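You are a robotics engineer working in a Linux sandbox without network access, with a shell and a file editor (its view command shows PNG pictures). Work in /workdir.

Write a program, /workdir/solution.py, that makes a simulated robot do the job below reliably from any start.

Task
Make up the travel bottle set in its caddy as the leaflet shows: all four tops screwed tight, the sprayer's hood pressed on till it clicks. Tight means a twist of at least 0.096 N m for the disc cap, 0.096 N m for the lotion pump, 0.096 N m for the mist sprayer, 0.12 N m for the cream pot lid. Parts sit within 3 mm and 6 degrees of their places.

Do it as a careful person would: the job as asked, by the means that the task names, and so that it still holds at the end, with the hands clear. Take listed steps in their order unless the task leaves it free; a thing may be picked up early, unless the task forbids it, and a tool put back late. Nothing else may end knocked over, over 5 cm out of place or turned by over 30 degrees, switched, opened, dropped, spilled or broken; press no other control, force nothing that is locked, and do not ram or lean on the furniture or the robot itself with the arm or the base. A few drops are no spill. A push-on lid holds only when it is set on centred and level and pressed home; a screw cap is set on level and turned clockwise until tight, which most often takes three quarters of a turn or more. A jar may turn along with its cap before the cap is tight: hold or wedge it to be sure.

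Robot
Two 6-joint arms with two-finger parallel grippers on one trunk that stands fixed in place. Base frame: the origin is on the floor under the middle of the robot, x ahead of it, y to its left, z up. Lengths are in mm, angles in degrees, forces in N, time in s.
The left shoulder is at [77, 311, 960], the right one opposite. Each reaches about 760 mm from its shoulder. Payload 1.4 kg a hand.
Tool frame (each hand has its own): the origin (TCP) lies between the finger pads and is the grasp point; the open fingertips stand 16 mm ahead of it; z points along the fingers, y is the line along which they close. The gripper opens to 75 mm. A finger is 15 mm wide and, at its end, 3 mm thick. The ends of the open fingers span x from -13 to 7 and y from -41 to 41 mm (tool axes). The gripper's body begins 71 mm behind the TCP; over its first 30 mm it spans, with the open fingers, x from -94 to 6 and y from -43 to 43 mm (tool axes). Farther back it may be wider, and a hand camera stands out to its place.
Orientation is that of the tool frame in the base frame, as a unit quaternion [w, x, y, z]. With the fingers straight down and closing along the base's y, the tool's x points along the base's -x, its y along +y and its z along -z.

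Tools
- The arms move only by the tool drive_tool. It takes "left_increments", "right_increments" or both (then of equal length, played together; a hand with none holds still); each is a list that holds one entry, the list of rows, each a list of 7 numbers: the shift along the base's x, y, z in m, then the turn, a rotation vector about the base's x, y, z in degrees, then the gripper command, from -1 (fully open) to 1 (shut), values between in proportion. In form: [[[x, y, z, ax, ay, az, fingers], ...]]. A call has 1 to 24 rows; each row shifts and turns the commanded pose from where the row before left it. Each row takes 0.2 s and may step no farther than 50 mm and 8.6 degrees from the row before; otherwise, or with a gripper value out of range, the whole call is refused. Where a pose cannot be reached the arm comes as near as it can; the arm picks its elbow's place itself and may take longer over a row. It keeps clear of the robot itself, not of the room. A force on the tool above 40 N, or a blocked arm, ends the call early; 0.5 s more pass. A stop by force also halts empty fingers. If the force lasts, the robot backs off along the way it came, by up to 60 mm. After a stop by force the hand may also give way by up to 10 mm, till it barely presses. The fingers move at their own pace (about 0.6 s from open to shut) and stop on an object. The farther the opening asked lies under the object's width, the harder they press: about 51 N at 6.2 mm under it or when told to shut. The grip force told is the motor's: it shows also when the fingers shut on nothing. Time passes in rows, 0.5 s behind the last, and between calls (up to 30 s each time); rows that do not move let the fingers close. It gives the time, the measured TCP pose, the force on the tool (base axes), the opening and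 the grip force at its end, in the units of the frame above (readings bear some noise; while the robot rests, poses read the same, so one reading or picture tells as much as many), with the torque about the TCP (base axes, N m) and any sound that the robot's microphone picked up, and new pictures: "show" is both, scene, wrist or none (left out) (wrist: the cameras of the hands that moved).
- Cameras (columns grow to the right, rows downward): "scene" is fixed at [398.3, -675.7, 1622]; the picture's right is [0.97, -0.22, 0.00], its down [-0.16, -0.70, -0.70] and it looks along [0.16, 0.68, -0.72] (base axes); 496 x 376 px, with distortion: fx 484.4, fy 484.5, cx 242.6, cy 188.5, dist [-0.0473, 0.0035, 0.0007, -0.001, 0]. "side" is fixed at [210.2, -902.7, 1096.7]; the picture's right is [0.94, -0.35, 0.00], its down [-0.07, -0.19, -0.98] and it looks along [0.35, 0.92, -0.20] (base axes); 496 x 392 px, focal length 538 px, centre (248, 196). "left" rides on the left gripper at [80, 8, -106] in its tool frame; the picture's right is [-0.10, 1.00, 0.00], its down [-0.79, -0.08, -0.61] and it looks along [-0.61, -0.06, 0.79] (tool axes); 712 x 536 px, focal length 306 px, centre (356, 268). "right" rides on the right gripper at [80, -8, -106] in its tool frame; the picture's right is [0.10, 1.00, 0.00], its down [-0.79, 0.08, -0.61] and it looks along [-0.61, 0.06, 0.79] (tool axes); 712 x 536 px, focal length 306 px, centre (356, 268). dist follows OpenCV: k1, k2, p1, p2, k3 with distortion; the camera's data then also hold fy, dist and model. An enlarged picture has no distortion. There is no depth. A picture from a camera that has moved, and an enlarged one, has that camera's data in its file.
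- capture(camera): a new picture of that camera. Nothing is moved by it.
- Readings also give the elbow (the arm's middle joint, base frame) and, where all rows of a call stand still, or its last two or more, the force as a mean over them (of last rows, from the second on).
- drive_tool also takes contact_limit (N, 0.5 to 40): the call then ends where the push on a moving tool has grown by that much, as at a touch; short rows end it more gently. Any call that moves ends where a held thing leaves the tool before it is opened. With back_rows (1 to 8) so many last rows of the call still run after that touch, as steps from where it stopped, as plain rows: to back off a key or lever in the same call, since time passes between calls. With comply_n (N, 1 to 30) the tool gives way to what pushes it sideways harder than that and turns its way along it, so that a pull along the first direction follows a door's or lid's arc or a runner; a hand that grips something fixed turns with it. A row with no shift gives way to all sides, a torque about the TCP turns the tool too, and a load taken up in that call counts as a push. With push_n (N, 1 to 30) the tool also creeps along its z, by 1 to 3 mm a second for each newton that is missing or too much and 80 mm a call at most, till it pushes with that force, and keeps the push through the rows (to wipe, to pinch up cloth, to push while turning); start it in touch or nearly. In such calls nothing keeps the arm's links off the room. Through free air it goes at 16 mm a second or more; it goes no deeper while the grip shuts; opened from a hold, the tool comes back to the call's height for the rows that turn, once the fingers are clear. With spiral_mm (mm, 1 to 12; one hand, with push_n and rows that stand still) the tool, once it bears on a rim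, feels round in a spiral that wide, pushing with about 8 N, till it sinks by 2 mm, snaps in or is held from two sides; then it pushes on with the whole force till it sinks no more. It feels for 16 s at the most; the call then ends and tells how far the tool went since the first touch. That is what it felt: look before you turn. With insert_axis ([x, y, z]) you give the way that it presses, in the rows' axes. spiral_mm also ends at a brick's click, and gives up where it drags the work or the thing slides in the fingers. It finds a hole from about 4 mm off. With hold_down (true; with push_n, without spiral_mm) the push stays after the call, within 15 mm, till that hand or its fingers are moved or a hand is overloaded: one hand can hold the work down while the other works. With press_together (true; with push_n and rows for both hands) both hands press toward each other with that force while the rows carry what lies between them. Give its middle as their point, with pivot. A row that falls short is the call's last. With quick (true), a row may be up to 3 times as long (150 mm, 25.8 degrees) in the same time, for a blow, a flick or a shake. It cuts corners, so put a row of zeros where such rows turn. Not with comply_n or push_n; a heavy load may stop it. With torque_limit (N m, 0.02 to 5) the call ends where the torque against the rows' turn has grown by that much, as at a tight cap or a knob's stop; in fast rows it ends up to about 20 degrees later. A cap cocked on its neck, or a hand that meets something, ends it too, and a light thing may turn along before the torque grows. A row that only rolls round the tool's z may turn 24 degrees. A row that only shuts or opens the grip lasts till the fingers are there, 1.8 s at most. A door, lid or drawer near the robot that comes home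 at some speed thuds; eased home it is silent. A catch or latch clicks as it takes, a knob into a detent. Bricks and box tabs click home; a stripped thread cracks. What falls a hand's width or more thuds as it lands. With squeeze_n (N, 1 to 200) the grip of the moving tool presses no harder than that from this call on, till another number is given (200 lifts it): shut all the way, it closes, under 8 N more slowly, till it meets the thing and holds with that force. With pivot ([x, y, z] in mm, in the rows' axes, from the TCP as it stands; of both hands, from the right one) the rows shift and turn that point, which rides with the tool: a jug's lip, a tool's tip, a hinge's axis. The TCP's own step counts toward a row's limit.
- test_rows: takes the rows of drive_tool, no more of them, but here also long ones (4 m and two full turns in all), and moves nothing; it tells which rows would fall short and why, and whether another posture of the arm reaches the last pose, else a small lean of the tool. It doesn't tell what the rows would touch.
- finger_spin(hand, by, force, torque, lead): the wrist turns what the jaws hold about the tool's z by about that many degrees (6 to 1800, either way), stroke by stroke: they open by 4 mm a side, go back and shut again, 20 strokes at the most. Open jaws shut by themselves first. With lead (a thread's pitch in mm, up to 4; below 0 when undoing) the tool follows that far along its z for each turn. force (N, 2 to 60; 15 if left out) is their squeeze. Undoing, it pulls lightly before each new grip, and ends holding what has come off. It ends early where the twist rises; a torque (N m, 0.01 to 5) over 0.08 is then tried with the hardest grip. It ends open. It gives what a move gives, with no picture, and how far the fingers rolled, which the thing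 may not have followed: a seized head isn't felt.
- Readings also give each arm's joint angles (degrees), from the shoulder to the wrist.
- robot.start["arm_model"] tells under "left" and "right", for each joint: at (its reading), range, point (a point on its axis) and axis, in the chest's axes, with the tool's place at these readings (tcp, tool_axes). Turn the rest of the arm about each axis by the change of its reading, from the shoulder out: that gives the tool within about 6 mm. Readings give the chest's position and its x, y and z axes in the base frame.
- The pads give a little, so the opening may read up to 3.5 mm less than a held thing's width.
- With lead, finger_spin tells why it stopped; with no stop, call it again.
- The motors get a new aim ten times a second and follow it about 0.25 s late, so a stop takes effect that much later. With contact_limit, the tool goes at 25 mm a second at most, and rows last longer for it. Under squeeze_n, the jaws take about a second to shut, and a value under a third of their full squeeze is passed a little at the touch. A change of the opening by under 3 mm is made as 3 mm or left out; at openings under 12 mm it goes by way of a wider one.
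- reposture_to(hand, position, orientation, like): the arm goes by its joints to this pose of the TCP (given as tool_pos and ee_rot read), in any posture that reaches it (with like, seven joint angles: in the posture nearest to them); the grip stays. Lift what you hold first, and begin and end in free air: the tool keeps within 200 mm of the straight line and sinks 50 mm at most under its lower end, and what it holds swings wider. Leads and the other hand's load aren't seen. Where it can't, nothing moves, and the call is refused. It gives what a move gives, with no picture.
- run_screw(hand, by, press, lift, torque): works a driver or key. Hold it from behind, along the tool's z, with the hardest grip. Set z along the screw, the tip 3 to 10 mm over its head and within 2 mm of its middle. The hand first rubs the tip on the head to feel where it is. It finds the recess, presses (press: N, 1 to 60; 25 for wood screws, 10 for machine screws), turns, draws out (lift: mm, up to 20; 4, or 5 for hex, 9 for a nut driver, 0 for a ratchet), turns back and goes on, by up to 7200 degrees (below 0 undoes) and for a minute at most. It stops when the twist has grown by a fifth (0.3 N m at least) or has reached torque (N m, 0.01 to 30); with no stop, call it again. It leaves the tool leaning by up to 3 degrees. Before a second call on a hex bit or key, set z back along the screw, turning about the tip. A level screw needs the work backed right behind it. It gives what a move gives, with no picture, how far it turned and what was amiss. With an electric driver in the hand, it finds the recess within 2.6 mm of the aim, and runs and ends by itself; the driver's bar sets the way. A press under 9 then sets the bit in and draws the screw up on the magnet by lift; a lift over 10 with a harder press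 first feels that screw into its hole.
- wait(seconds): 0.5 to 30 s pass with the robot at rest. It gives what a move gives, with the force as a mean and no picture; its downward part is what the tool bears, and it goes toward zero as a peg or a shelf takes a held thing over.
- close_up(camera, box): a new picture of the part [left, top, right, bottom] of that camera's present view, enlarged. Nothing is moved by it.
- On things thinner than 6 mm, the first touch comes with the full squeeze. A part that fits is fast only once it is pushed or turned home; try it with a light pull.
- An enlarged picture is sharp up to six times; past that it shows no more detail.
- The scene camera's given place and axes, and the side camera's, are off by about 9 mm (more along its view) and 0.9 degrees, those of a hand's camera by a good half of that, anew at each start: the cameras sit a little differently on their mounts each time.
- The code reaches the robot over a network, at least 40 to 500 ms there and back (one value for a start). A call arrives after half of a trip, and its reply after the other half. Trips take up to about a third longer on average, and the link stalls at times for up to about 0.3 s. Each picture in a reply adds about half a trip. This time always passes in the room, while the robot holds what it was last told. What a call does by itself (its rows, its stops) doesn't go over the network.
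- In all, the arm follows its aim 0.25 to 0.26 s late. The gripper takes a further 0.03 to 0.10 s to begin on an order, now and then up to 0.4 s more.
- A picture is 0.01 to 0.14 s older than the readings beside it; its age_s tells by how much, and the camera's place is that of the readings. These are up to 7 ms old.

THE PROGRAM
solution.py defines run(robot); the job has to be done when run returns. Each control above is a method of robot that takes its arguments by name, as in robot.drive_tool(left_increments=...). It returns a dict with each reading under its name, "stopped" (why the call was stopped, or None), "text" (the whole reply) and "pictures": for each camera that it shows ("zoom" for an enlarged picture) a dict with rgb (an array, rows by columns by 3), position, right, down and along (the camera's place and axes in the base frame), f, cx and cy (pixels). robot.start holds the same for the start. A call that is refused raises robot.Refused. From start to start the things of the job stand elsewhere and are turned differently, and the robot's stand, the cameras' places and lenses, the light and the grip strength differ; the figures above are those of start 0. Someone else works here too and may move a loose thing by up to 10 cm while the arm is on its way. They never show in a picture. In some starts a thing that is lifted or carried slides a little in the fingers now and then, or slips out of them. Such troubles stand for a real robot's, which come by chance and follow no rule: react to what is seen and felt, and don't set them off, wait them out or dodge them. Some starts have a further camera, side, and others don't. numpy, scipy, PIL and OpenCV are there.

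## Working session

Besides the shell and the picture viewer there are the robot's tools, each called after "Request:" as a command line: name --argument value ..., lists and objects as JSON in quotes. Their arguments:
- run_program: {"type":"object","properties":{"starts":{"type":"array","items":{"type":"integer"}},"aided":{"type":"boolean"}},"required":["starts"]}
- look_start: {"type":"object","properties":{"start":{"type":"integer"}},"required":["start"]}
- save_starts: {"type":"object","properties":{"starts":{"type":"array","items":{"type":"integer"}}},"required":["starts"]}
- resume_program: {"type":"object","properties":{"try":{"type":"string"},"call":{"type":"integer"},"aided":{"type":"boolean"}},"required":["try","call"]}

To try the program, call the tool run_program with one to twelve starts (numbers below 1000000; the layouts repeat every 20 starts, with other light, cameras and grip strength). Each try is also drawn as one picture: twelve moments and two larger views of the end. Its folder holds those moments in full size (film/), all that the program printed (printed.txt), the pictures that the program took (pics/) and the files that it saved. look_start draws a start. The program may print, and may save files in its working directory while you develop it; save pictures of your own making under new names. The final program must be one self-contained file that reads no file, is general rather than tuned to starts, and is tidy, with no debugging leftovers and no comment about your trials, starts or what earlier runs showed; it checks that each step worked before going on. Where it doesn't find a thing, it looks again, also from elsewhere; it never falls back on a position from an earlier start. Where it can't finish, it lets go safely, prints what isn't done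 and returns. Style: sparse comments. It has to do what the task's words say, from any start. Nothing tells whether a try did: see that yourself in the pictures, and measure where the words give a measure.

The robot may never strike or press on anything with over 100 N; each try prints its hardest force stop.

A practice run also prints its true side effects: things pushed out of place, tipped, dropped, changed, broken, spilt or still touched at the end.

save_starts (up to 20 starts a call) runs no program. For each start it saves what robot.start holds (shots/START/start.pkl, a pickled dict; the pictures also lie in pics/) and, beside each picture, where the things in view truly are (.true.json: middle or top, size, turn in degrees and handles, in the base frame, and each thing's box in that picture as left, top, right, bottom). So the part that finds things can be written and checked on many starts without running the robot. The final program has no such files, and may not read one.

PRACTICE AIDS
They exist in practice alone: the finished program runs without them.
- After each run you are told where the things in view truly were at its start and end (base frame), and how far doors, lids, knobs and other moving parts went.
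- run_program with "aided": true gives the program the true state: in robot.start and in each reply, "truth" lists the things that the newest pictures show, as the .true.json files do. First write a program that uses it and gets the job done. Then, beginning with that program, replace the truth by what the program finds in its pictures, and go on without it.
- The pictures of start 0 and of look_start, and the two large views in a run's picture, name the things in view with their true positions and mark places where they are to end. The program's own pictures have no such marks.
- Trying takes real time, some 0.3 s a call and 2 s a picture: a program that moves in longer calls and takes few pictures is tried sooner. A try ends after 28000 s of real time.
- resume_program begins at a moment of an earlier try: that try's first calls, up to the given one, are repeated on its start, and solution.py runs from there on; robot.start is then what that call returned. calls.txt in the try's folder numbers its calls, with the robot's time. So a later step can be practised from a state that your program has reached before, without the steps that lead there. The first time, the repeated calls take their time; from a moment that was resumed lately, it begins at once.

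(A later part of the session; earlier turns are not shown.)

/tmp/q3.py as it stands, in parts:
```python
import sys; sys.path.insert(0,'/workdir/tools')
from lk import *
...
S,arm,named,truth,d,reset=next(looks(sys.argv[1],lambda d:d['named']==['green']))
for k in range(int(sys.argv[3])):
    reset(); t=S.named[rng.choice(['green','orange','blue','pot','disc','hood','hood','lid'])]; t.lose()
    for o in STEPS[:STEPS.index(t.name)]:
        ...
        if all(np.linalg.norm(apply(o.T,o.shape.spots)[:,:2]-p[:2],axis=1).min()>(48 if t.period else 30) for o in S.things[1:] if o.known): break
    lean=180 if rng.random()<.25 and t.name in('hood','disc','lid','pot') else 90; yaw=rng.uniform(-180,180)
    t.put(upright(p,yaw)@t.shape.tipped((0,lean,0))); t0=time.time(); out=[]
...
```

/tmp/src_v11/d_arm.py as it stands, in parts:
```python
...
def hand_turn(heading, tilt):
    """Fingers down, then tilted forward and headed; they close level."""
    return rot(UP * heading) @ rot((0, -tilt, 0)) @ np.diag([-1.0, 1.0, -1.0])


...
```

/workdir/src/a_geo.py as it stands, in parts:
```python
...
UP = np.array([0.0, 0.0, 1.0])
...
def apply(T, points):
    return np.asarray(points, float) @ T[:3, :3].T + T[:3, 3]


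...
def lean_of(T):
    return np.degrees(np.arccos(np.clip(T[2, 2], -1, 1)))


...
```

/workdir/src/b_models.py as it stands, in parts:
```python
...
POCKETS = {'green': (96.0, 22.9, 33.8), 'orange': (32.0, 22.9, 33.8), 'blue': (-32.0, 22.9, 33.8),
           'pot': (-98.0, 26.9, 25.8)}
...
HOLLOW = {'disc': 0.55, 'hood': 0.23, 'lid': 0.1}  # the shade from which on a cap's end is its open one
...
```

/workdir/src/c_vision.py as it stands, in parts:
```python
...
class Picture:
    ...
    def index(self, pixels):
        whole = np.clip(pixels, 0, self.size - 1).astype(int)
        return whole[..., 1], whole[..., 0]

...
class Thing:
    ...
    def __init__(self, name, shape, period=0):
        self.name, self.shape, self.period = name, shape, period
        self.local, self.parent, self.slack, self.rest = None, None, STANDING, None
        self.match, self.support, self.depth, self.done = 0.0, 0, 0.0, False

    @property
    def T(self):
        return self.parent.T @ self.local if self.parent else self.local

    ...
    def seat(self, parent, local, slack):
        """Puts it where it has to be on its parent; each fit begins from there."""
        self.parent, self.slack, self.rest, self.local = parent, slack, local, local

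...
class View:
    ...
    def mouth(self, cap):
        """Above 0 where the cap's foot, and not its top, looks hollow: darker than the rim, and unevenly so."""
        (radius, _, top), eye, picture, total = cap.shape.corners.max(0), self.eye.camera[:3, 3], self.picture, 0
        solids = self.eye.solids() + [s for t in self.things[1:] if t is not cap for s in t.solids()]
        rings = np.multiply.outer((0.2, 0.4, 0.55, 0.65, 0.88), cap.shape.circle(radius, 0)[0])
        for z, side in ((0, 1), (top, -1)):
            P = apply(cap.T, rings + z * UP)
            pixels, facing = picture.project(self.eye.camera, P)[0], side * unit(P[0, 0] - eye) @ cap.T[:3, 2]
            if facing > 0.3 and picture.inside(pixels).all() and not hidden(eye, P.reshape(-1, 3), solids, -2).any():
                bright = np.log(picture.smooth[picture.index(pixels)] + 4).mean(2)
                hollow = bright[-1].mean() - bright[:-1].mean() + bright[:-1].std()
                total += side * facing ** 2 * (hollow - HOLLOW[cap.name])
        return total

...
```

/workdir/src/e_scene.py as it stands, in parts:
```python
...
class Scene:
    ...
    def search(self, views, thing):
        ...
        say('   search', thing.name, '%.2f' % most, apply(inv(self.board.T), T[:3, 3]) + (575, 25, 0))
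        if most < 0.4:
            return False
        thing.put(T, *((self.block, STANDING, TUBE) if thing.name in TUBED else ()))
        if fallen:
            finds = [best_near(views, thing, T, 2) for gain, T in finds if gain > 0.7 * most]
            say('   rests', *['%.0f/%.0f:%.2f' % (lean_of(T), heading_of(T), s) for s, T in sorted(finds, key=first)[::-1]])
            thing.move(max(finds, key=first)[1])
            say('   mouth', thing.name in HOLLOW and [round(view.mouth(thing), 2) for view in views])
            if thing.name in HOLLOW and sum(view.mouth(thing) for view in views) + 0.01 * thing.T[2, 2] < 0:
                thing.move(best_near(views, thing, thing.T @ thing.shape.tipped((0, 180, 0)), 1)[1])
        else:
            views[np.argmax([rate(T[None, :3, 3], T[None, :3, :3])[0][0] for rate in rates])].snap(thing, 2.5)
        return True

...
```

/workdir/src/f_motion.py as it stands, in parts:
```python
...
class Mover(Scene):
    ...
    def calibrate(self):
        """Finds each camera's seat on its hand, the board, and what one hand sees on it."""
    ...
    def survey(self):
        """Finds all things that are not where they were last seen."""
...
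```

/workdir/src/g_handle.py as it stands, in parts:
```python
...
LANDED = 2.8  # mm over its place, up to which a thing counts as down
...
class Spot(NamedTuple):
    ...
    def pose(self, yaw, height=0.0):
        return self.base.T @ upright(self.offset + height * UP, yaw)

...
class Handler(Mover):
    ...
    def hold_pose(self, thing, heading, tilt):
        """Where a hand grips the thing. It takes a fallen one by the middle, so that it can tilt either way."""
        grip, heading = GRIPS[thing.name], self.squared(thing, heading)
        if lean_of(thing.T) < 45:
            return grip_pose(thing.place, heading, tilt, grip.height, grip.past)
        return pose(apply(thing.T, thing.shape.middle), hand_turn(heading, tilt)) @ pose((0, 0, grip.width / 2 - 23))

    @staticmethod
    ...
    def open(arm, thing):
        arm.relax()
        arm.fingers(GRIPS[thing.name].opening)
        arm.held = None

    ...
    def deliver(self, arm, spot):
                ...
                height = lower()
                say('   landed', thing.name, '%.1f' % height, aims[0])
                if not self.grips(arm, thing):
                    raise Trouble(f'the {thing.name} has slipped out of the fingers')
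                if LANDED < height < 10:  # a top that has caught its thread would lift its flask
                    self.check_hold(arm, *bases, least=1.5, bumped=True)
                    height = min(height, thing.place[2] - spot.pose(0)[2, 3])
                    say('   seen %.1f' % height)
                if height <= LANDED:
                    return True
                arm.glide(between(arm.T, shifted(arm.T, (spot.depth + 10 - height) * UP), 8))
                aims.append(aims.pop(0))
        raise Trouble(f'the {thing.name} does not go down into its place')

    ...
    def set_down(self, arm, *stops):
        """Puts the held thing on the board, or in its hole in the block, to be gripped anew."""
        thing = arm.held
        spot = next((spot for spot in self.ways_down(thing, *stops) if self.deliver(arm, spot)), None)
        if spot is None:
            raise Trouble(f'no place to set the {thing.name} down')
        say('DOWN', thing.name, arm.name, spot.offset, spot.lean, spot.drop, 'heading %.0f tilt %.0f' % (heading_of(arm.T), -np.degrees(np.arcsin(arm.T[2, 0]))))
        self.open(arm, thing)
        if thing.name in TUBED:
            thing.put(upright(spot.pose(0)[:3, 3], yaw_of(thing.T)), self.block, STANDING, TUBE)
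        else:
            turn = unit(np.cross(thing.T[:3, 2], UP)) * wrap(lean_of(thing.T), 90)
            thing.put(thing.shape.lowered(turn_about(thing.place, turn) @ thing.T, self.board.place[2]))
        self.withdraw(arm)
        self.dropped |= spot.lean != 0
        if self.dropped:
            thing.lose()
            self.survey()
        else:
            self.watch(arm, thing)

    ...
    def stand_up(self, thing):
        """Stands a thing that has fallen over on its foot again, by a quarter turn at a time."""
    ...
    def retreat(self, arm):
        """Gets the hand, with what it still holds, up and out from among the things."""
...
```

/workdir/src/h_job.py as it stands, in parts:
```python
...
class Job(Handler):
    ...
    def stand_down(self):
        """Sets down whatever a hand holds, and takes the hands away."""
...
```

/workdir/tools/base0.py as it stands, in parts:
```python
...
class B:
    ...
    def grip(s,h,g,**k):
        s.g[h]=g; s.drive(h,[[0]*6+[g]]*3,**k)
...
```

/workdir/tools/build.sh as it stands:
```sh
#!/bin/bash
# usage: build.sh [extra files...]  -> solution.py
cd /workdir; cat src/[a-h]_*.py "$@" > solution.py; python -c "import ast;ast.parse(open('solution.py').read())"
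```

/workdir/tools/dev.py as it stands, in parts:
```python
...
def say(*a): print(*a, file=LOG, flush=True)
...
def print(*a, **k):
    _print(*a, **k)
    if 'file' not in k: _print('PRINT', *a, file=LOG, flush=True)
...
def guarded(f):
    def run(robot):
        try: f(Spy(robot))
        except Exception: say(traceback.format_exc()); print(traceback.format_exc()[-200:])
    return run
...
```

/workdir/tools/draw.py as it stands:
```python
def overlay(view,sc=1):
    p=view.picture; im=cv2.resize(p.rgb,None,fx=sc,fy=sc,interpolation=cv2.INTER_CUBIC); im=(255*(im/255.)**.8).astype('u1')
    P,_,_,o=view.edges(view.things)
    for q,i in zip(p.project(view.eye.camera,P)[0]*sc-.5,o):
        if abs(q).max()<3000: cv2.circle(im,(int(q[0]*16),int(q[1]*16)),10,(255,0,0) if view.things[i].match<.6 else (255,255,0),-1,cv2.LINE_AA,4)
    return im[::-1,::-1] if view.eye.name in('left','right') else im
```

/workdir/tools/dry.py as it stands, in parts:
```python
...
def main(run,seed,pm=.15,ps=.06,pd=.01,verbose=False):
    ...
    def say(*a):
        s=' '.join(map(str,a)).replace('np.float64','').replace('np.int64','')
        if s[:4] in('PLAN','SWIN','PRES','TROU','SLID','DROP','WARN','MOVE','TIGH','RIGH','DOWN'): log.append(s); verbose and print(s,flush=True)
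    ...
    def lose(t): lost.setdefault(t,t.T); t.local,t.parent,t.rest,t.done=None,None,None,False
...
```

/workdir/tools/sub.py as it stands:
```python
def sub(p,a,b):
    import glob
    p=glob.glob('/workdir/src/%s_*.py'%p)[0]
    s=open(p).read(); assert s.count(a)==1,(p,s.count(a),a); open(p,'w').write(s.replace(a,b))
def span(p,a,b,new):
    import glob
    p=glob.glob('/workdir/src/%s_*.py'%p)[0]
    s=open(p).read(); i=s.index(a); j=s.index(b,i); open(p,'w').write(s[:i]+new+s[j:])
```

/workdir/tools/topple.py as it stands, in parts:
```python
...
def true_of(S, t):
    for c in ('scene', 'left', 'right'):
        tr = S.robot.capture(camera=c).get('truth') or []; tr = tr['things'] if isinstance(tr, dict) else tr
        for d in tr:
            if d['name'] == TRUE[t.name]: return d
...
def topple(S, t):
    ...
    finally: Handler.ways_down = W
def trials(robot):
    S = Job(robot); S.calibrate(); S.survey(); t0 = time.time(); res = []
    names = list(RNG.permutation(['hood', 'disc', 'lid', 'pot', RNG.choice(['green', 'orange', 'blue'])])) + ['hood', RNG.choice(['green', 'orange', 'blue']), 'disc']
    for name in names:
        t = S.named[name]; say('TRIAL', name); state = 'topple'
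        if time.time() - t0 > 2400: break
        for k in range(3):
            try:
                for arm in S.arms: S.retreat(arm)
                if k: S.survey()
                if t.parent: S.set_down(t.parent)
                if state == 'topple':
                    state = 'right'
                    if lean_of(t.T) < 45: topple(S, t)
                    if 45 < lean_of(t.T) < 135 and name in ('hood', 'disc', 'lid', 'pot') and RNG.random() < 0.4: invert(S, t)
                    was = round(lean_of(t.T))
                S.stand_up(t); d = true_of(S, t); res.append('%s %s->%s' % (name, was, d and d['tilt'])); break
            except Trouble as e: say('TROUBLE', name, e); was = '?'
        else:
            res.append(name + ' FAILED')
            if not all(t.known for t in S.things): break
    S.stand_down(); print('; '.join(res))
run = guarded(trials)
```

```bash
cd /workdir; rm -rf /tmp/src_v12; cp -r src /tmp/src_v12; for r in runs/035_start*; do echo "== $r"; grep -E "^(TRIAL|TROUBLE|RIGHTING|DOWN|FOUND|SLID|DROPPED|INVERT|Traceback)|poor look" $r/log.txt | sed 's/np.float64//g' | cut -c1-110 | uniq -c | sed 's/^ *1 //' | head -34; done | grep -v "^TRIAL" | sed 's/ true (/ T(/; s/heading/h/; s/tilt/t/' | cut -c1-100
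```

```text
== runs/035_start210
FOUND pot lean 90 dir -174 T(90, -85.0, [517.0, 72.0, 769.0]) [0.  0.1 0.2]
RIGHTING pot 90 left (6, 50)
DOWN pot left [-60.  25.   0.] 0 0 h 76 t -40
FOUND pot lean 0 dir 119 T(0, -15.0, [515.0, 50.0, 773.0]) [0.  0.3 0.4]
FOUND hood lean 90 dir 102 T(90, -167.0, [492.0, 68.0, 761.0]) [-0.   0.6  0. ]
RIGHTING hood 90 left (-77, 44)
      poor look 0.51
      poor look 0.50
DOWN hood left [-60.  25.   0.] -7 4 h 75 t -39
FOUND hood lean 180 dir 174 T(180, 81.0, [515.0, 51.0, 761.0]) [ 0.2 -0.4 -0.3]
RIGHTING hood 180 right (0, 50)
DOWN hood right [-85.  25.   0.] -90 4 h -74 t -40
FOUND hood lean 90 dir 107 T(90, 15.0, [496.0, 52.0, 761.0]) [ 0.5 -0.3 -0. ]
RIGHTING hood 90 left (-74, 44)
DOWN hood left [-60.  25.   0.] -7 4 h 75 t -38
FOUND hood lean 0 dir -99 T(0, -145.0, [515.0, 52.0, 761.0]) [-0.4  0.1 -0.3]
== runs/035_start211
FOUND disc lean 90 dir 67 T(90, -23.0, [493.0, 57.0, 761.0]) [ 0.7  0.1 -0.2]
RIGHTING disc 90 left (69, -40)
DOWN disc left [-60.  25.   0.] 0 0 h 1 t 50
FOUND disc lean 0 dir -76 T(0, -79.0, [518.0, 49.0, 760.0]) [-0.2 -0.8  0.2]
FOUND hood lean 90 dir 106 T(90, -164.0, [489.0, 45.0, 761.0]) [-0.1  1.   0. ]
INVERT hood
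DOWN hood right [-60.  25.   0.] 180 4 h 16 t 50
FOUND hood lean 0 dir -149 T(0, -153.0, [515.0, 50.0, 761.0]) [-0.1 -0.2 -0.3]
== runs/035_start212
TROUBLE ['pot'] the pot is not where it was
FOUND hood lean 180 dir -76 T(180, -77.0, [498.0, 20.0, 761.0]) [-0.3  0.2 -0.3]
RIGHTING hood 180 left (84, -40)
DOWN hood left [-60.  25.   0.] 90 4 h -99 t 50
FOUND hood lean 90 dir 82 T(90, -9.0, [510.0, 51.0, 761.0]) [0.2 1.2 0. ]
RIGHTING hood 90 left (82, -40)
DOWN hood left [-60.  25.   0.] 0 0 h 0 t 50
FOUND hood lean 180 dir 161 T(180, -7.0, [514.0, 49.0, 761.0]) [ 0.4  0.5 -0.3]
RIGHTING hood 180 left (84, -40)
DOWN hood left [-60.  25.   0.] 90 4 h -98 t 50
FOUND hood lean 90 dir 82 T(90, 172.0, [514.0, 50.0, 761.0]) [0.1 0.4 0. ]
RIGHTING hood 90 left (85, -40)
DOWN hood left [-60.  25.   0.] 0 0 h 0 t 50
FOUND hood lean 180 dir 157 T(180, 76.0, [518.0, 48.0, 761.0]) [-0.1  0.6 -0.3]
RIGHTING hood 180 left (84, -40)
DOWN hood left [-60.  25.   0.] 90 4 h -97 t 50
FOUND hood lean 90 dir 84 T(90, 173.0, [511.0, 50.0, 761.0]) [-0.2  0.1  0. ]
TROUBLE ['hood'] the hood has fallen over and could not be stood up
RIGHTING hood 90 left (82, -40)
DOWN hood left [-60.  25.   0.] 0 0 h 1 t 50
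FOUND hood lean 180 dir 56 T(180, 159.0, [517.0, 50.0, 761.0]) [ 0.4  0.3 -0.3]
RIGHTING hood 180 left (84, -40)
DOWN hood left [-60.  25.   0.] 90 4 h -98 t 50
FOUND hood lean 90 dir 82 T(90, -9.0, [520.0, 49.0, 761.0]) [-0.1  0.3  0. ]
RIGHTING hood 90 left (83, -40)
DOWN hood left [-60.  25.   0.] 0 0 h 0 t 50
FOUND hood lean 180 dir -102 T(180, -102.0, [516.0, 51.0, 761.0]) [ 0.4  0.1 -0.3]
RIGHTING hood 180 left (84, -40)
DOWN hood left [-60.  25.   0.] 90 4 h -99 t 51
FOUND hood lean 90 dir 82 T(90, -10.0, [508.0, 51.0, 761.0]) [-0.2  0.8  0. ]
RIGHTING hood 90 left (82, -40)
SLID hood [ 1.11  0.1   1.25  0.04 -3.4   0.1 ]
DOWN hood left [-60.  25.   0.] 0 0 h 0 t 47
== runs/035_start213
FOUND disc lean 180 dir -141 T(180, -27.0, [504.0, 79.0, 760.0]) [-0.3 -0.5  0.2]
RIGHTING disc 180 left (84, -40)
TROUBLE ['disc'] the disc is not where it was
FOUND disc lean 180 dir 5 T(180, -23.0, [481.0, 163.0, 760.0]) [ 0.2 -0.3  0.2]
RIGHTING disc 180 left (84, -40)
      poor look 0.53
DOWN disc left [-60.  25.   0.] 90 4 h -102 t 50
FOUND disc lean 90 dir -102 T(90, 168.0, [515.0, 50.0, 761.0]) [ 0.3 -0.4 -0.2]
RIGHTING disc 90 right (78, 50)
SLID disc [-0.18  1.65 -4.88  3.73  1.   -0.19]
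DOWN disc right [-60.  25.   0.] 0 0 h -74 t -36
FOUND disc lean 0 dir 136 T(0, 25.0, [516.0, 46.0, 760.0]) [-0.7 -0.4  0.2]
FOUND hood lean 90 dir 99 T(90, -170.0, [517.0, 16.0, 761.0]) [-0.   0.2  0. ]
RIGHTING hood 90 left (-80, 50)
DOWN hood left [-60.  25.   0.] 0 4 h 76 t -29
FOUND hood lean 180 dir 85 T(180, 102.0, [518.0, 55.0, 761.0]) [ 0.5  0.2 -0.3]
RIGHTING hood 180 left (84, -40)
SLID hood [-1.26 -2.62 -0.49  0.23 -0.09  0.01]
SLID hood [ 0.14  0.96  0.64 -2.66  0.38 -0.03]
DOWN hood left [-60.  25.   0.] 90 4 h -114 t 48
FOUND hood lean 90 dir -114 T(90, -24.0, [512.0, 52.0, 761.0]) [ 0.4  0.2 -0. ]
RIGHTING hood 90 right (67, 50)
SLID hood [ 0.12  0.76 -5.37  0.44 -0.4  -0.06]
DOWN hood right [-60.  25.   0.] -7 4 h -76 t -35
FOUND hood lean 0 dir 94 T(0, -94.0, [516.0, 47.0, 761.0]) [-0.5 -0.2 -0.3]
== runs/035_start214
TROUBLE ['pot'] the pot is not where it was
FOUND hood lean 90 dir 80 T(90, -12.0, [512.0, 6.0, 761.0]) [0.4 0.5 0. ]
INVERT hood
DOWN hood right [-85.  25.   0.] 170 4 h -74 t -42
FOUND hood lean 180 dir 142 T(180, -127.0, [490.0, 47.0, 761.0]) [-0.4 -0.2 -0.3]
RIGHTING hood 180 left (84, -40)
DOWN hood left [-60.  25.   0.] 90 4 h -111 t 50
FOUND hood lean 90 dir -112 T(90, -22.0, [514.0, 50.0, 761.0]) [0.6 0.5 0. ]
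RIGHTING hood 90 right (69, 50)
SLID hood [ 0.01 -0.28  1.84 -0.51 -0.48  0.06]
DOWN hood right [-85.  25.   0.] 0 4 h -74 t -41
FOUND hood lean 0 dir -77 T(0, 126.0, [490.0, 49.0, 761.0]) [-0.1  1.  -0.3]
== runs/035_start216
FOUND orange lean 90 dir 80 T(90, -10.0, [519.0, 195.0, 765.0]) [0.4 0.8 0.2]
RIGHTING orange 90 left (79, -40)
DOWN orange left [-35. 150.   0.] 0 0 h -1 t 51
FOUND orange lean 0 dir 37 T(0, -90.0, [541.0, 175.0, 792.0]) [0.1 0.5 0.4]
SLID sprayer [-0.8  -0.76 -2.43  1.07 -1.4   0.01]
FOUND hood lean 180 dir -150 T(180, -73.0, [498.0, -1.0, 761.0]) [ 0.1  0.4 -0.3]
RIGHTING hood 180 left (-84, 50)
DOWN hood left [-60.  25.   0.] -90 4 h 81 t -40
FOUND hood lean 90 dir 83 T(90, 173.0, [515.0, 51.0, 761.0]) [0.2 0.5 0. ]
RIGHTING hood 90 left (81, -40)
TROUBLE ['hood'] the left arm was stopped: stopped in row 5 (left hand): the held thing left the too
DROPPED hood
FOUND hood lean 90 dir -98 T(90, 172.0, [517.0, 53.0, 761.0]) [-0.5  0.5  0. ]
RIGHTING hood 90 right (81, 50)
SLID hood [-0.06  0.15  4.85 -1.7  -0.5  -0.02]
DOWN hood right [-85.  25.   0.] -7 4 h -76 t -35
FOUND hood lean 0 dir 158 T(0, 117.0, [489.0, 49.0, 761.0]) [ 0.1  0.5 -0.3]
== runs/035_start217
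FOUND blue lean 90 dir 78 T(90, -12.0, [518.0, 114.0, 765.0]) [-0.   0.8  0.2]
RIGHTING blue 90 left (77, -40)
DOWN blue left [-35.  75.   0.] 0 0 h -0 t 50
FOUND blue lean 0 dir -26 T(0, -90.0, [540.0, 99.0, 792.0]) [0.2 0.2 0.4]
      poor look 0.38
FOUND hood lean 180 dir 55 T(180, -77.0, [495.0, -28.0, 761.0]) [ 0.3  0.2 -0.3]
RIGHTING hood 180 left (0, 56)
DOWN hood left [-60.  25.   0.] -90 4 h 74 t -33
FOUND hood lean 90 dir -108 T(90, 165.0, [499.0, 57.0, 761.0]) [-0.4 -0.  -0. ]
RIGHTING hood 90 right (74, 50)
SLID hood [-0.52  1.71  5.21 -0.36 -0.1   0.01]
DOWN hood right [-85.  25.   0.] -7 4 h -76 t -34
FOUND hood lean 0 dir -19 T(0, -62.0, [490.0, 47.0, 761.0]) [-0.2 -0.2 -0.3]
== runs/035_start218
FOUND pot lean 90 dir 70 T(90, -20.0, [494.0, 60.0, 769.0]) [-0.1  0.2  0.2]
RIGHTING pot 90 left (70, -40)
DOWN pot left [-60.  25.   0.] 0 0 h 1 t 51
FOUND pot lean 0 dir -130 T(0, -90.0, [516.0, 49.0, 773.0]) [ 0.7 -0.1  0.4]
TROUBLE ['pot'] the pot is not where it was
FOUND pot lean 0 dir -178 T(0, -90.0, [477.0, 1.0, 773.0]) [-0.1 -0.5  0.5]
      poor look 0.44
      poor look 0.52
FOUND hood lean 180 dir 31 T(180, -92.0, [491.0, -30.0, 761.0]) [ 0.3 -0.3 -0.3]
RIGHTING hood 180 left (28, 50)
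DOWN hood left [-60.  25.   0.] -90 4 h 78 t -40
FOUND hood lean 90 dir -101 T(90, -13.0, [513.0, 50.0, 761.0]) [0.7 0.5 0. ]
RIGHTING hood 90 right (77, 50)
      poor look 0.50
      poor look 0.48
TROUBLE ['hood'] the hood does not go down into its place
      poor look 0.52
DOWN hood right [-110.   25.    0.] 0 0 h -74 t -41
FOUND hood lean 0 dir -51 T(0, -115.0, [466.0, 45.0, 761.0]) [ 0.3  0.5 -0.3]
== runs/035_start304
SLID blue [ 0.35  0.03 -2.24  0.02 -2.42  0.19]
FOUND disc lean 90 dir -69 T(90, -158.0, [490.0, -11.0, 761.0]) [-0.2  0.  -0.2]
RIGHTING disc 90 right (-67, -40)
DOWN disc right [-60.  25.   0.] 0 0 h -0 t 51
FOUND disc lean 0 dir 4 T(0, -79.0, [514.0, 50.0, 760.0]) [-0.1  0.2  0.2]
SLID disc [ 0.    0.18 -4.78  5.11 -6.31  0.06]
FOUND hood lean 90 dir -72 T(90, 19.0, [517.0, -3.0, 761.0]) [-0.1  0.7  0. ]
RIGHTING hood 90 right (-71, -34)
DOWN hood right [-60.  25.   0.] 0 0 h -0 t 56
FOUND hood lean 0 dir -123 T(0, 170.0, [515.0, 51.0, 761.0]) [-0.2  0.3 -0.3]
TROUBLE ['lid'] the lid is not where it was
FOUND lid lean 0 dir -56 T(0, -88.0, [538.0, -99.0, 756.0]) [-0.1  0.   0.2]
```

```bash
cd /workdir; for r in runs/035_start*; do grep -B1 -E "^FOUND hood lean 90" $r/log.txt | grep -v "^--" | sed 's/np.float64//g; s/np.float32//g; s/[()]//g' | paste - - | cut -c1-170 | sed "s/^/${r: -3}/"; done; grep -n -B3 -A12 "does not go down" runs/035_start218/log.txt | grep -v est-true | cut -c1-170 | head -30
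```

```text
210   mouth [-0.01, 0.0, 0, -0.01, -0.0, 0]	FOUND hood lean 90 dir 102 true 90, -167.0, [492.0, 68.0, 761.0] [-0.   0.6  0. ]
210   mouth [0.05, 0.28, 0, 0.04, 0.06, 0]	FOUND hood lean 90 dir 107 true 90, 15.0, [496.0, 52.0, 761.0] [ 0.5 -0.3 -0. ]
211   mouth [-0.01, -0.02, 0, -0.01, 0.0, 0]	FOUND hood lean 90 dir 106 true 90, -164.0, [489.0, 45.0, 761.0] [-0.1  1.   0. ]
212   mouth [0, -0.02, 0, -0.04, -0.01, 0.01]	FOUND hood lean 90 dir 82 true 90, -9.0, [510.0, 51.0, 761.0] [0.2 1.2 0. ]
212   mouth [0, -0.02, 0, -0.03, -0.0, 0]	FOUND hood lean 90 dir 82 true 90, 172.0, [514.0, 50.0, 761.0] [0.1 0.4 0. ]
212   mouth [0, -0.01, 0, -0.03, -0.02, 0.01]	FOUND hood lean 90 dir 84 true 90, 173.0, [511.0, 50.0, 761.0] [-0.2  0.1  0. ]
212   mouth [0, -0.02, 0, -0.04, -0.02, 0.01]	FOUND hood lean 90 dir 82 true 90, -9.0, [520.0, 49.0, 761.0] [-0.1  0.3  0. ]
212   mouth [0, -0.02, 0, -0.03, -0.03, 0.01]	FOUND hood lean 90 dir 82 true 90, -10.0, [508.0, 51.0, 761.0] [-0.2  0.8  0. ]
212   mouth [0, -0.01, 0, -0.03, -0.0, 0]	FOUND hood lean 90 dir 84 true 90, 173.0, [514.0, 50.0, 761.0] [-0.1  1.3  0. ]
212   mouth [0, -0.01, 0, -0.02, -0.01, 0]	FOUND hood lean 90 dir 85 true 90, 173.0, [514.0, 50.0, 761.0] [0.5 0.5 0. ]
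212   mouth [0, -0.01, 0, -0.01, -0.01, 0]	FOUND hood lean 90 dir 84 true 90, -8.0, [511.0, 50.0, 761.0] [0.3 1.1 0. ]
212   mouth [0, -0.01, 0, -0.03, -0.02, 0]	FOUND hood lean 90 dir 84 true 90, -7.0, [512.0, 50.0, 761.0] [0.5 1.1 0. ]
212   mouth [0, -0.01, 0, -0.04, -0.03, 0]	FOUND hood lean 90 dir 84 true 90, 172.0, [515.0, 50.0, 761.0] [-0.2  0.3  0. ]
212   mouth [0, 0.2, 0, 0.04, 0.06, 0]	FOUND hood lean 90 dir 110 true 90, 18.0, [491.0, 50.0, 761.0] [-0.2  0.9  0. ]
213   mouth [0.01, 0.03, 0, 0.01, -0.03, 0]	FOUND hood lean 90 dir 99 true 90, -170.0, [517.0, 16.0, 761.0] [-0.   0.2  0. ]
213   mouth [0, 0, 0, 0.03, 0.03, 0.03]	FOUND hood lean 90 dir -114 true 90, -24.0, [512.0, 52.0, 761.0] [ 0.4  0.2 -0. ]
214   mouth [-0.01, -0.02, 0, -0.04, -0.19, 0]	FOUND hood lean 90 dir 80 true 90, -12.0, [512.0, 6.0, 761.0] [0.4 0.5 0. ]
214   mouth [0, -0.01, 0, 0.03, 0.03, 0.02]	FOUND hood lean 90 dir -112 true 90, -22.0, [514.0, 50.0, 761.0] [0.6 0.5 0. ]
216   mouth [0, -0.02, 0, -0.01, -0.02, 0.0]	FOUND hood lean 90 dir 83 true 90, 173.0, [515.0, 51.0, 761.0] [0.2 0.5 0. ]
216   mouth [0, -0.0, 0, -0.0, 0.0, 0.01]	FOUND hood lean 90 dir -98 true 90, 172.0, [517.0, 53.0, 761.0] [-0.5  0.5  0. ]
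217   mouth [0, -0.01, 0, -0.01, -0.01, 0.02]	FOUND hood lean 90 dir -108 true 90, 165.0, [499.0, 57.0, 761.0] [-0.4 -0.  -0. ]
218   mouth [0, -0.02, 0, 0, 0.03, 0.01]	FOUND hood lean 90 dir -101 true 90, -13.0, [513.0, 50.0, 761.0] [0.7 0.5 0. ]
304   mouth [0, 0.02, 0, 0, -0.1, 0.01]	FOUND hood lean 90 dir -72 true 90, 19.0, [517.0, -3.0, 761.0] [-0.1  0.7  0. ]
754-#1144 t=1985 look right innov [-0.09  0.03  0.29  0.   -0.01  0.02] all 0.84 board:1.00/28 pot:0.50/2 hood:0.87/106[-0.1  0.   0.3  0.  -0.   0. ] 0.8s
756-   seen 3.8
757:TROUBLE ['hood'] the hood does not go down into its place
758-#1152 t=2000 look right innov [ 0.09  0.84  0.22 -0.17  0.05  0.4 ] all 0.81 board:0.86/187 hood:0.76/104[-0.2  0.8 -0.3 -0.5  0.9  0.4] 3.3s
760-#1158 t=2007 look right innov [-2.19 -2.22 -2.91 -0.22  0.39 -0.12] all 0.84 board:0.87/118 hood:0.73/104[-2.2 -2.3 -3.  -0.2  0.2 -0.1] 4.5s
762-#1160 t=2010 look right innov [ 0.95 -0.1  -0.06  0.17 -0.1  -0.09] all 0.88 board:0.93/69 hood:0.79/104[ 1.  -0.1  0.1  0.2 -0.2 -0.1] 1.3s
764-#1163 t=2020 look left innov [ 0.13  0.57 -0.19 -0.1  -0.11 -0.04] all 0.80 board:1.00/194 3.3s
765-#1165 t=2026 look left innov [-0.04  0.12 -0.26  0.11  0.06  0.23] all 0.85 board:0.99/128 1.0s
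766-#1167 t=2029 look left innov [-0.45 -0.68  0.05 -0.05  0.02 -0.13] all 0.86 board:1.00/89 1.0s
767-   review caddy 0.33/5.5 0.74/3145 block 0.78/5.6 0.97/879 green -0.07/5.0 0.95/530 orange -0.07/3.9 0.93/382 blue -0.24/4.7 0.93/476 pot 0.42/5.2 0.79/1160 disc 0.21
768-   review caddy 0.33/5.5 0.74/3142 block 0.78/5.6 0.96/877 green -0.07/5.0 0.95/529 orange -0.07/3.9 0.93/388 blue -0.24/4.7 0.93/475 pot 0.42/5.2 0.78/1157 disc 0.22
769-#1171 t=2046 look right innov [-0.51 -0.14  1.05  0.02 -0.01 -0.11] all 0.78 board:1.00/30 hood:0.88/106[-0.4 -0.7  1.2 -0.4 -0.1 -0.1] 0.9s
```

```bash
cd /workdir; python - <<'E'
import sys; sys.path.insert(0,'/workdir/tools')
from sub import *
sub('c','total += side * facing ** 2 * (hollow - HOLLOW[cap.name])','total += side * (facing - 0.3) ** 2 * (hollow - HOLLOW[cap.name])')
sub('c','''        self.match, self.support, self.depth, self.done = 0.0, 0, 0.0, False
''','''        self.match, self.support, self.depth, self.done = 0.0, 0, 0.0, False
        self.axis = UP  # as it was last let go
''')
sub('e','''            say('   mouth', thing.name in HOLLOW and [round(view.mouth(thing), 2) for view in views])
            if thing.name in HOLLOW and sum(view.mouth(thing) for view in views) + 0.01 * thing.T[2, 2] < 0:
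''','''            say('   mouth', thing.name in HOLLOW and np.round([1000 * view.mouth(thing) for view in views]), thing.T[:3, 2] @ thing.axis)
            if thing.name in HOLLOW and sum(view.mouth(thing) for view in views) < -0.02 * thing.T[:3, 2] @ thing.axis:
''')
sub('g','''        if self.dropped:
            thing.lose()
''','''        if self.dropped:
            thing.axis = thing.T[:3, 2]
            thing.lose()
''')
sub('g','''        return pose(apply(thing.T, thing.shape.middle), hand_turn(heading, tilt)) @ pose((0, 0, grip.width / 2 - 23))
''','''        short = 23 - min(grip.width / 2, thing.shape.middle[2])
        return pose(apply(thing.T, thing.shape.middle), hand_turn(heading, tilt)) @ pose((0, 0, -short))
''')
sub('g','''                if height <= LANDED:
''','''                if height <= LANDED * (2 if spot.base is self.board else 1):
''')
s=open('/workdir/tools/topple.py').read()
s=s[:s.index('def trials')]
s+='''def trials(robot):
    S = Job(robot); S.calibrate(); S.survey(); t0 = time.time(); res = []
    for name in ['green', 'orange', 'blue', 'pot', 'lid', 'hood', 'lid']:
        t = S.named[name]; say('TRIAL', name); state = 'topple'; was = '?'
        if time.time() - t0 > 1300: break
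        for k in range(3):
            try:
                for arm in S.arms: S.retreat(arm)
                if k: S.survey()
                if name in POCKETS: S.seat(t); break
                if t.parent: S.set_down(t.parent)
                if state == 'topple':
                    state = 'right'
                    if lean_of(t.T) < 45: topple(S, t)
                    was = round(lean_of(t.T))
                S.stand_up(t); d = true_of(S, t); res.append('%s %s->%s' % (name, was, d and d['tilt'])); break
            except Trouble as e: say('TROUBLE', name, e)
        else:
            res.append(name + ' FAILED')
            if not all(t.known for t in S.things): break
    S.stand_down(); print('; '.join(res))
run = guarded(trials)
'''
open('/workdir/tools/topple2.py','w').write(s)
s=open('/tmp/q3.py').read().replace("['green','orange','blue','pot','disc','hood','hood','lid']","['lid']").replace('rng.random()<.25','rng.random()<.7'); open('/tmp/q4.py','w').write(s)
E
export OMP_NUM_THREADS=1 OPENBLAS_NUM_THREADS=1; timeout 150 python /tmp/q4.py 031_start88 1 6 > /tmp/o2 2>&1 & timeout 150 python /tmp/q4.py 031_start93 2 6 > /tmp/o3 2>&1; wait; cat /tmp/o2 /tmp/o3; grep -h -B1 -E "^FOUND (lid|hood|disc) lean (0|180)" runs/035_start*/log.txt | grep -v "^--" | sed 's/np.float64//g; s/np.float32//g; s/[()]//g' | paste - - | cut -c1-100 | grep -E "lid|disc"
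```

```text
lid [518 228] 180 162 | l h84 t-40 -> h-103 t50 lean90 e14 at [515  50] | r h77 t50 -> h-73 t-40 lean0 e3 at [515  50] 19s
lid [493  48] 90 -33 | l h-33 t20 -> h-105 t20 lean90 e14 at [515  50] | r h75 t50 -> h-75 t-40 lean0 e3 at [515  50] 10s
lid [523 -85] 90 14 | l h14 t50 -> h-105 t50 lean90 e14 at [515  50] | r h75 t50 -> h-75 t-40 lean0 e3 at [515  50] 9s
lid [496 173] 180 -17 | r h28 t44 -> h-75 t-46 lean-90 e14 at [515  50] | l h-75 t56 -> h75 t-34 lean0 e4 at [515  50] 19s
lid [471  42] 180 -86 | l h56 t-34 -> h-97 t56 lean90 e14 at [515  50] | r h83 t50 -> h-67 t-40 lean0 e2 at [490  50] 26s
lid [548   0] 180 173 | l h84 t-40 -> h-106 t50 lean90 e14 at [515  50] | r h74 t50 -> h-76 t-40 lean0 e3 at [515  50] 15s
lid [487   6] 90 -147 | l h33 t56 -> h74 t-34 lean0 e4 at [515  50] 1s
lid [530 152] 180 -160 | l h84 t-40 -> h-110 t50 lean90 e15 at [515  50] | r h70 t50 -> h-80 t-40 lean0 e1 at [515  50] 20s
lid [489 128] 180 -126 | l h56 t-34 -> h-108 t56 lean90 e15 at [515  50] | r h72 t50 -> h-78 t-40 lean0 e3 at [515  50] 20s
lid [509 132] 180 48 | l h-112 t-40 -> h-111 t50 lean90 e15 at [515  50] | r h69 t50 -> h-81 t-40 lean0 e0 at [515  50] 19s
lid [575 137] 180 -113 | l h28 t50 -> h68 t-40 lean-90 e15 at [515  50] | r h68 t50 -> h-67 t-40 lean0 e0 at [490  50] 17s
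lid [498  78] 90 99 | l h-81 t56 -> h74 t-34 lean0 e4 at [515  50] 2s
   mouth [0.5, 0.6, 0.52, 0.57, 0.61, 0.56]	FOUND disc lean 0 dir -76 true 0, -79.0, [518.0, 49.0, 7
   mouth [0.06, 0.03, 0.12, 0.18, 0.22, 0.17]	FOUND lid lean 180 dir -51 true 180, -16.0, [493.0, 87
   mouth [0.2, 0.25, 0.43, 0.51, 0.51, 0.47]	FOUND disc lean 180 dir -141 true 180, -27.0, [504.0, 7
   mouth [0.36, 0.22, 0.59, 0.4, 0.41, 0.42]	FOUND disc lean 180 dir 5 true 180, -23.0, [481.0, 163.
   mouth [0.58, 0.59, 0.58, 0.54, 0.6, 0.56]	FOUND disc lean 0 dir 136 true 0, 25.0, [516.0, 46.0, 7
   mouth [0.52, 0.56, 0.59, 0.57, 0.67, 0.61]	FOUND disc lean 0 dir 4 true 0, -79.0, [514.0, 50.0, 7
   mouth [-0.07, -0.08, -0.06, -0.06, -0.05, -0.05]	FOUND lid lean 0 dir -56 true 0, -88.0, [538.0, 
```

```bash
cd /workdir; tools/build.sh tools/dev.py tools/topple2.py
```

```text
(no output)
```

Request:
run_program --starts '[220,221,222,223]' --aided true

```text
start 220: the program ran to its end; ended at 885 s after 403 calls; force stops 0; side effects: none; picture: runs/036_start220/film.png
truly, at the start (base frame, mm): green refill bottle middle [500.0, 235.0, 792.0], turned -90.0 degrees; orange refill bottle middle [500.0, 160.0, 792.0], turned -90.0 degrees; blue refill bottle middle [500.0, 85.0, 792.0], turned -90.0 degrees; pink cream pot middle [500.0, 5.0, 773.0], turned -90.0 degrees; disc cap middle [490.0, -75.0, 760.0], turned -90.0 degrees; lotion pump middle [656.0, -110.0, 803.0], turned -90.0 degrees; mist sprayer middle [660.0, -185.0, 802.0], turned -90.0 degrees; sprayer hood middle [555.0, -185.0, 761.0], turned 180.0 degrees; cream pot lid middle [480.0, -160.0, 756.0], turned -90.0 degrees; grey work board middle [575.0, 25.0, 777.0], turned -90.0 degrees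; bottle caddy middle [655.0, 110.0, 765.0], turned -90.0 degrees
truly, at the end (base frame, mm): green refill bottle middle [654.0, 205.0, 798.0], turned -89.0 degrees; orange refill bottle middle [655.0, 142.0, 798.0], turned -90.0 degrees; blue refill bottle middle [656.0, 77.0, 798.0], turned -90.0 degrees; pink cream pot middle [656.0, 12.0, 779.0], turned -89.0 degrees; disc cap middle [490.0, -75.0, 760.0], turned -90.0 degrees; lotion pump middle [657.0, -110.0, 803.0], turned -90.0 degrees; mist sprayer middle [660.0, -185.0, 802.0], turned -90.0 degrees; sprayer hood middle [532.0, 150.0, 761.0], turned -20.0 degrees; cream pot lid middle [512.0, 18.0, 756.0], turned 118.0 degrees; hair towel middle [576.0, 576.0, 763.0], its own corners [[556.0, 567.0, 745.0], [682.0, 479.0, 748.0], [667.0, 660.0, 745.0], [465.0, 712.0, 745.0]], 33% lying open; bottle caddy middle [655.0, 110.0, 765.0], turned -90.0 degrees
lid 0->0; hood 180->0; lid 0->0

start 221: the program ran to its end; ended at 1040 s after 454 calls; force stops 0; side effects: none; picture: runs/036_start221/film.png
truly, at the start (base frame, mm): green refill bottle middle [500.0, 235.0, 792.0], turned -90.0 degrees; orange refill bottle middle [500.0, 160.0, 792.0], turned -90.0 degrees; blue refill bottle middle [500.0, 85.0, 792.0], turned -90.0 degrees; pink cream pot middle [500.0, 5.0, 773.0], turned -90.0 degrees; disc cap middle [490.0, -75.0, 760.0], turned -90.0 degrees; lotion pump middle [656.0, -110.0, 803.0], turned -90.0 degrees; mist sprayer middle [660.0, -185.0, 802.0], turned -90.0 degrees; sprayer hood middle [555.0, -185.0, 761.0], turned 180.0 degrees; cream pot lid middle [480.0, -160.0, 756.0], turned -90.0 degrees; grey work board middle [575.0, 25.0, 777.0], turned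 -90.0 degrees; bottle caddy middle [655.0, 110.0, 765.0], turned -90.0 degrees
truly, at the end (base frame, mm): green refill bottle middle [656.0, 205.0, 798.0], turned -89.0 degrees; orange refill bottle middle [655.0, 141.0, 798.0], turned -90.0 degrees; blue refill bottle middle [656.0, 78.0, 798.0], turned -90.0 degrees; pink cream pot middle [656.0, 11.0, 779.0], turned -90.0 degrees; disc cap middle [490.0, -75.0, 760.0], turned -90.0 degrees; lotion pump middle [657.0, -110.0, 803.0], turned -90.0 degrees; mist sprayer middle [660.0, -185.0, 802.0], turned -90.0 degrees; sprayer hood middle [513.0, 151.0, 761.0], turned -140.0 degrees; cream pot lid middle [513.0, 38.0, 756.0], turned -175.0 degrees; hair towel middle [576.0, 576.0, 763.0], its own corners [[556.0, 567.0, 745.0], [682.0, 479.0, 748.0], [667.0, 660.0, 745.0], [465.0, 712.0, 745.0]], 33% lying open; bottle caddy middle [655.0, 110.0, 765.0], turned -90.0 degrees
lid 180->0; hood 90->0; lid 0->0

start 222: the program ran to its end; ended at 765 s after 356 calls; force stops 0; side effects: none; picture: runs/036_start222/film.png
truly, at the start (base frame, mm): green refill bottle middle [500.0, 235.0, 792.0], turned -90.0 degrees; orange refill bottle middle [500.0, 160.0, 792.0], turned -90.0 degrees; blue refill bottle middle [500.0, 85.0, 792.0], turned -90.0 degrees; pink cream pot middle [500.0, 5.0, 773.0], turned -90.0 degrees; disc cap middle [490.0, -75.0, 760.0], turned -90.0 degrees; lotion pump middle [656.0, -110.0, 803.0], turned -90.0 degrees; mist sprayer middle [660.0, -185.0, 802.0], turned -90.0 degrees; sprayer hood middle [555.0, -185.0, 761.0], turned 180.0 degrees; cream pot lid middle [480.0, -160.0, 756.0], turned -90.0 degrees; hair towel middle [576.0, 576.0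, 763.0], its own corners [[556.0, 567.0, 745.0], [682.0, 479.0, 748.0], [667.0, 660.0, 745.0], [465.0, 712.0, 745.0]], 33% lying open
truly, at the end (base frame, mm): green refill bottle middle [656.0, 205.0, 798.0], turned -89.0 degrees; orange refill bottle middle [656.0, 141.0, 798.0], turned -89.0 degrees; blue refill bottle middle [657.0, 77.0, 798.0], turned -89.0 degrees; pink cream pot middle [658.0, 11.0, 779.0], turned -89.0 degrees; disc cap middle [487.0, -76.0, 760.0], turned -89.0 degrees; lotion pump middle [656.0, -110.0, 803.0], turned -90.0 degrees; mist sprayer middle [660.0, -185.0, 802.0], turned -90.0 degrees; sprayer hood middle [467.0, 2.0, 761.0], turned -86.0 degrees; cream pot lid middle [516.0, 75.0, 756.0], turned 171.0 degrees; hair towel middle [576.0, 576.0, 763.0], its own corners [[556.0, 567.0, 745.0], [682.0, 479.0, 748.0], [667.0, 660.0, 745.0], [465.0, 712.0, 745.0]], 33% lying open
lid 0->0; hood 90->0; lid 0->0

start 223: the program ran to its end; ended at 1280 s after 521 calls; force stops 0; side effects: none; picture: runs/036_start223/film.png
truly, at the start (base frame, mm): green refill bottle middle [500.0, 235.0, 792.0], turned -90.0 degrees; orange refill bottle middle [500.0, 160.0, 792.0], turned -90.0 degrees; blue refill bottle middle [500.0, 85.0, 792.0], turned -90.0 degrees; pink cream pot middle [500.0, 5.0, 773.0], turned -90.0 degrees; disc cap middle [490.0, -75.0, 760.0], turned -90.0 degrees; lotion pump middle [656.0, -110.0, 803.0], turned -90.0 degrees; mist sprayer middle [660.0, -185.0, 802.0], turned -90.0 degrees; sprayer hood middle [555.0, -185.0, 761.0], turned 180.0 degrees; cream pot lid middle [480.0, -160.0, 756.0], turned -90.0 degrees; hair towel middle [576.0, 576.0, 763.0], its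 own corners [[556.0, 567.0, 745.0], [682.0, 479.0, 748.0], [667.0, 660.0, 745.0], [465.0, 712.0, 745.0]], 33% lying open
truly, at the end (base frame, mm): green refill bottle middle [656.0, 205.0, 798.0], turned -90.0 degrees; orange refill bottle middle [656.0, 141.0, 798.0], turned -90.0 degrees; blue refill bottle middle [655.0, 78.0, 798.0], turned -90.0 degrees; pink cream pot middle [656.0, 12.0, 779.0], turned -90.0 degrees; disc cap middle [490.0, -75.0, 760.0], turned -90.0 degrees; lotion pump middle [657.0, -110.0, 803.0], turned -90.0 degrees; mist sprayer middle [660.0, -185.0, 802.0], turned -90.0 degrees; sprayer hood middle [510.0, 151.0, 761.0], turned -75.0 degrees; cream pot lid middle [465.0, 73.0, 756.0], turned -17.0 degrees; hair towel middle [576.0, 576.0, 763.0], its own corners [[556.0, 567.0, 745.0], [682.0, 479.0, 748.0], [667.0, 660.0, 745.0], [465.0, 712.0, 745.0]], 33% lying open; bottle caddy middle [655.0, 110.0, 765.0], turned -90.0 degrees
lid 0->0; hood 90->0; lid 180->0
```

```bash
cd /workdir; rm -rf /tmp/src_v12; cp -r src /tmp/src_v12; for r in runs/036_start*; do echo "== $r"; grep -E "^(TROUBLE|RIGHTING|DOWN|FOUND|SLID|DROPPED|Traceback|   mouth)|poor look" $r/log.txt | sed 's/np.float64//g' | sed 's/ true (/ T(/; s/heading/h/; s/tilt/t/; s/, \[.*//' | cut -c1-80 | tr '\n' '|' | sed 's/  */ /g'; echo; done
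```

```text
== runs/036_start220
TROUBLE pot the pot is not where it was| mouth [-23. -19. -21. -32. -24. -22.] -0.9999999546897118|FOUND lid lean 0 dir 137 T(0, -162.0| mouth [206. 267. 131. 0. 76. 65.] -0.9999999936213297|FOUND hood lean 180 dir -85 T(180, -78.0|RIGHTING hood 180 left (-84, 50)| poor look 0.52|DOWN hood left [-35. 125. 0.] -90 4 h 82 t -39| mouth [ 0. 0. 0. -10. -6. 1.] 0.9999505158932187|FOUND hood lean 90 dir -99 T(90, 172.0|RIGHTING hood 90 left (-98, -10)|SLID hood [ 1.19 -0.12 0.1 -0.17 -2.9 -0.06]|DOWN hood left [-35. 125. 0.] 21 4 h -0 t 56| mouth [-72. -92. -51. -31. -27. -28.] -0.9999999950127275|FOUND hood lean 0 dir 33 T(0, -20.0| mouth [-25. -22. -20. 0. -21. -22.] -0.9999999976787893|FOUND lid lean 0 dir -160 T(0, 118.0|
== runs/036_start221
 mouth [56. 70. 45. 36. 56. 26.] -0.9999999953456504|FOUND lid lean 180 dir -24 T(180, -164.0|RIGHTING lid 180 left (-28, 50)|TROUBLE lid the lid is not where it was| mouth [28. 37. 31. 40. 47. 29.] -0.9999999872584565|FOUND lid lean 180 dir 77 T(180, -164.0|RIGHTING lid 180 left (0, 44)|SLID lid [ 0.31 0.82 2.76 -0.32 0.09 -0. ]|DOWN lid left [-60. 25. 0.] -90 4 h 72 t -44| mouth [ 0. 5. 0. 0. -4. -0.] 0.9874660207315702|FOUND lid lean 90 dir -99 T(90, -6.0|RIGHTING lid 90 right (83, 50)|DOWN lid right [-85. 25. 0.] 0 0 h -76 t -27| mouth [-24. -19. -16. -29. -25. -24.] -0.9999999770249965|FOUND lid lean 0 dir -158 T(0, -89.0| mouth [ 0. 0. -28. -146. -291. -190.] 6.433153274525783e-05|FOUND hood lean 90 dir 74 T(90, -15.0|RIGHTING hood 90 left (73, -40)|DOWN hood left [-60. 125. 0.] 0 0 h -1 t 50| mouth [-69. -94. -55. -30. -24. -28.] -0.9999999809759035|FOUND hood lean 0 dir -82 T(0, -140.0| mouth [-21. -18. -14. -27. -22. -23.] -0.999999999895548|FOUND lid lean 0 dir -164 T(0, -175.0|
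== runs/036_start222
 mouth [-25. -28. -18. -17. -13. -12.] -0.9999999930140671|FOUND lid lean 0 dir -66 T(0, 173.0| mouth [ 0. -1. 0. 3. 29. 0.] 6.095629383021666e-05|FOUND hood lean 90 dir -82 T(90, -166.0|RIGHTING hood 90 right (100, 50)|DOWN hood right [-110. -25. 0.] 0 0 h -75 t -40| mouth [-66. -76. -77. -63. -52. -68.] -0.999999996670002|FOUND hood lean 0 dir 46 T(0, -86.0|DOWN lid right [-60. 50. 0.] 0 0 h -2 t 49| mouth [-24. -18. -18. -26. -25. -19.] -0.9999999999498113|FOUND lid lean 0 dir 147 T(0, 171.0|
== runs/036_start223
 mouth [-21. -21. -16. -25. -20. -21.] -0.9999999874200195|FOUND lid lean 0 dir -119 T(0, -150.0| mouth [-9. -3. 5. 0. 0. 0.] -6.655293152618663e-05|FOUND hood lean 90 dir 77 T(90, 167.0|RIGHTING hood 90 left (76, -40)|DOWN hood left [-60. 125. 0.] 0 0 h -1 t 50| mouth [206. 355. 185. 98. 92. 97.] -0.9999999929238732|FOUND hood lean 180 dir -140 T(180, 15.0|RIGHTING hood 180 left (84, -40)|DOWN hood left [-60. 125. 0.] 90 4 h -98 t 50| mouth [ 0. 0. 0. -4. -7. 0.] 0.9999147244790311|FOUND hood lean 90 dir -97 T(90, 173.0|RIGHTING hood 90 left (-98, -22)|DOWN hood left [-60. 125. 0.] 14 4 h -1 t 54| mouth [-73. -96. -54. -34. -25. -29.] -0.9999999697827093|FOUND hood lean 0 dir -49 T(0, -75.0| mouth [23. 28. 43. 58. 73. 53.] -0.9999999940932439|FOUND lid lean 180 dir 46 T(180, 25.0|RIGHTING lid 180 left (84, -40)|DOWN lid left [-60. 25. 0.] 90 4 h -99 t 49| mouth [ 0. 5. 0. -4. -9. -0.] 0.9999840407719655|FOUND lid lean 90 dir -98 T(90, 171.0|RIGHTING lid 90 right (80, 44)|SLID lid [-1.7 5.37 0.87 0.21 0.05 0.06]|DOWN lid right [-110. 50. 0.] -7 4 h -75 t -39| mouth [-18. -16. -19. -29. -26. -23.] -0.999999979650625|FOUND lid lean 0 dir -177 T(0, -17.0|
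```

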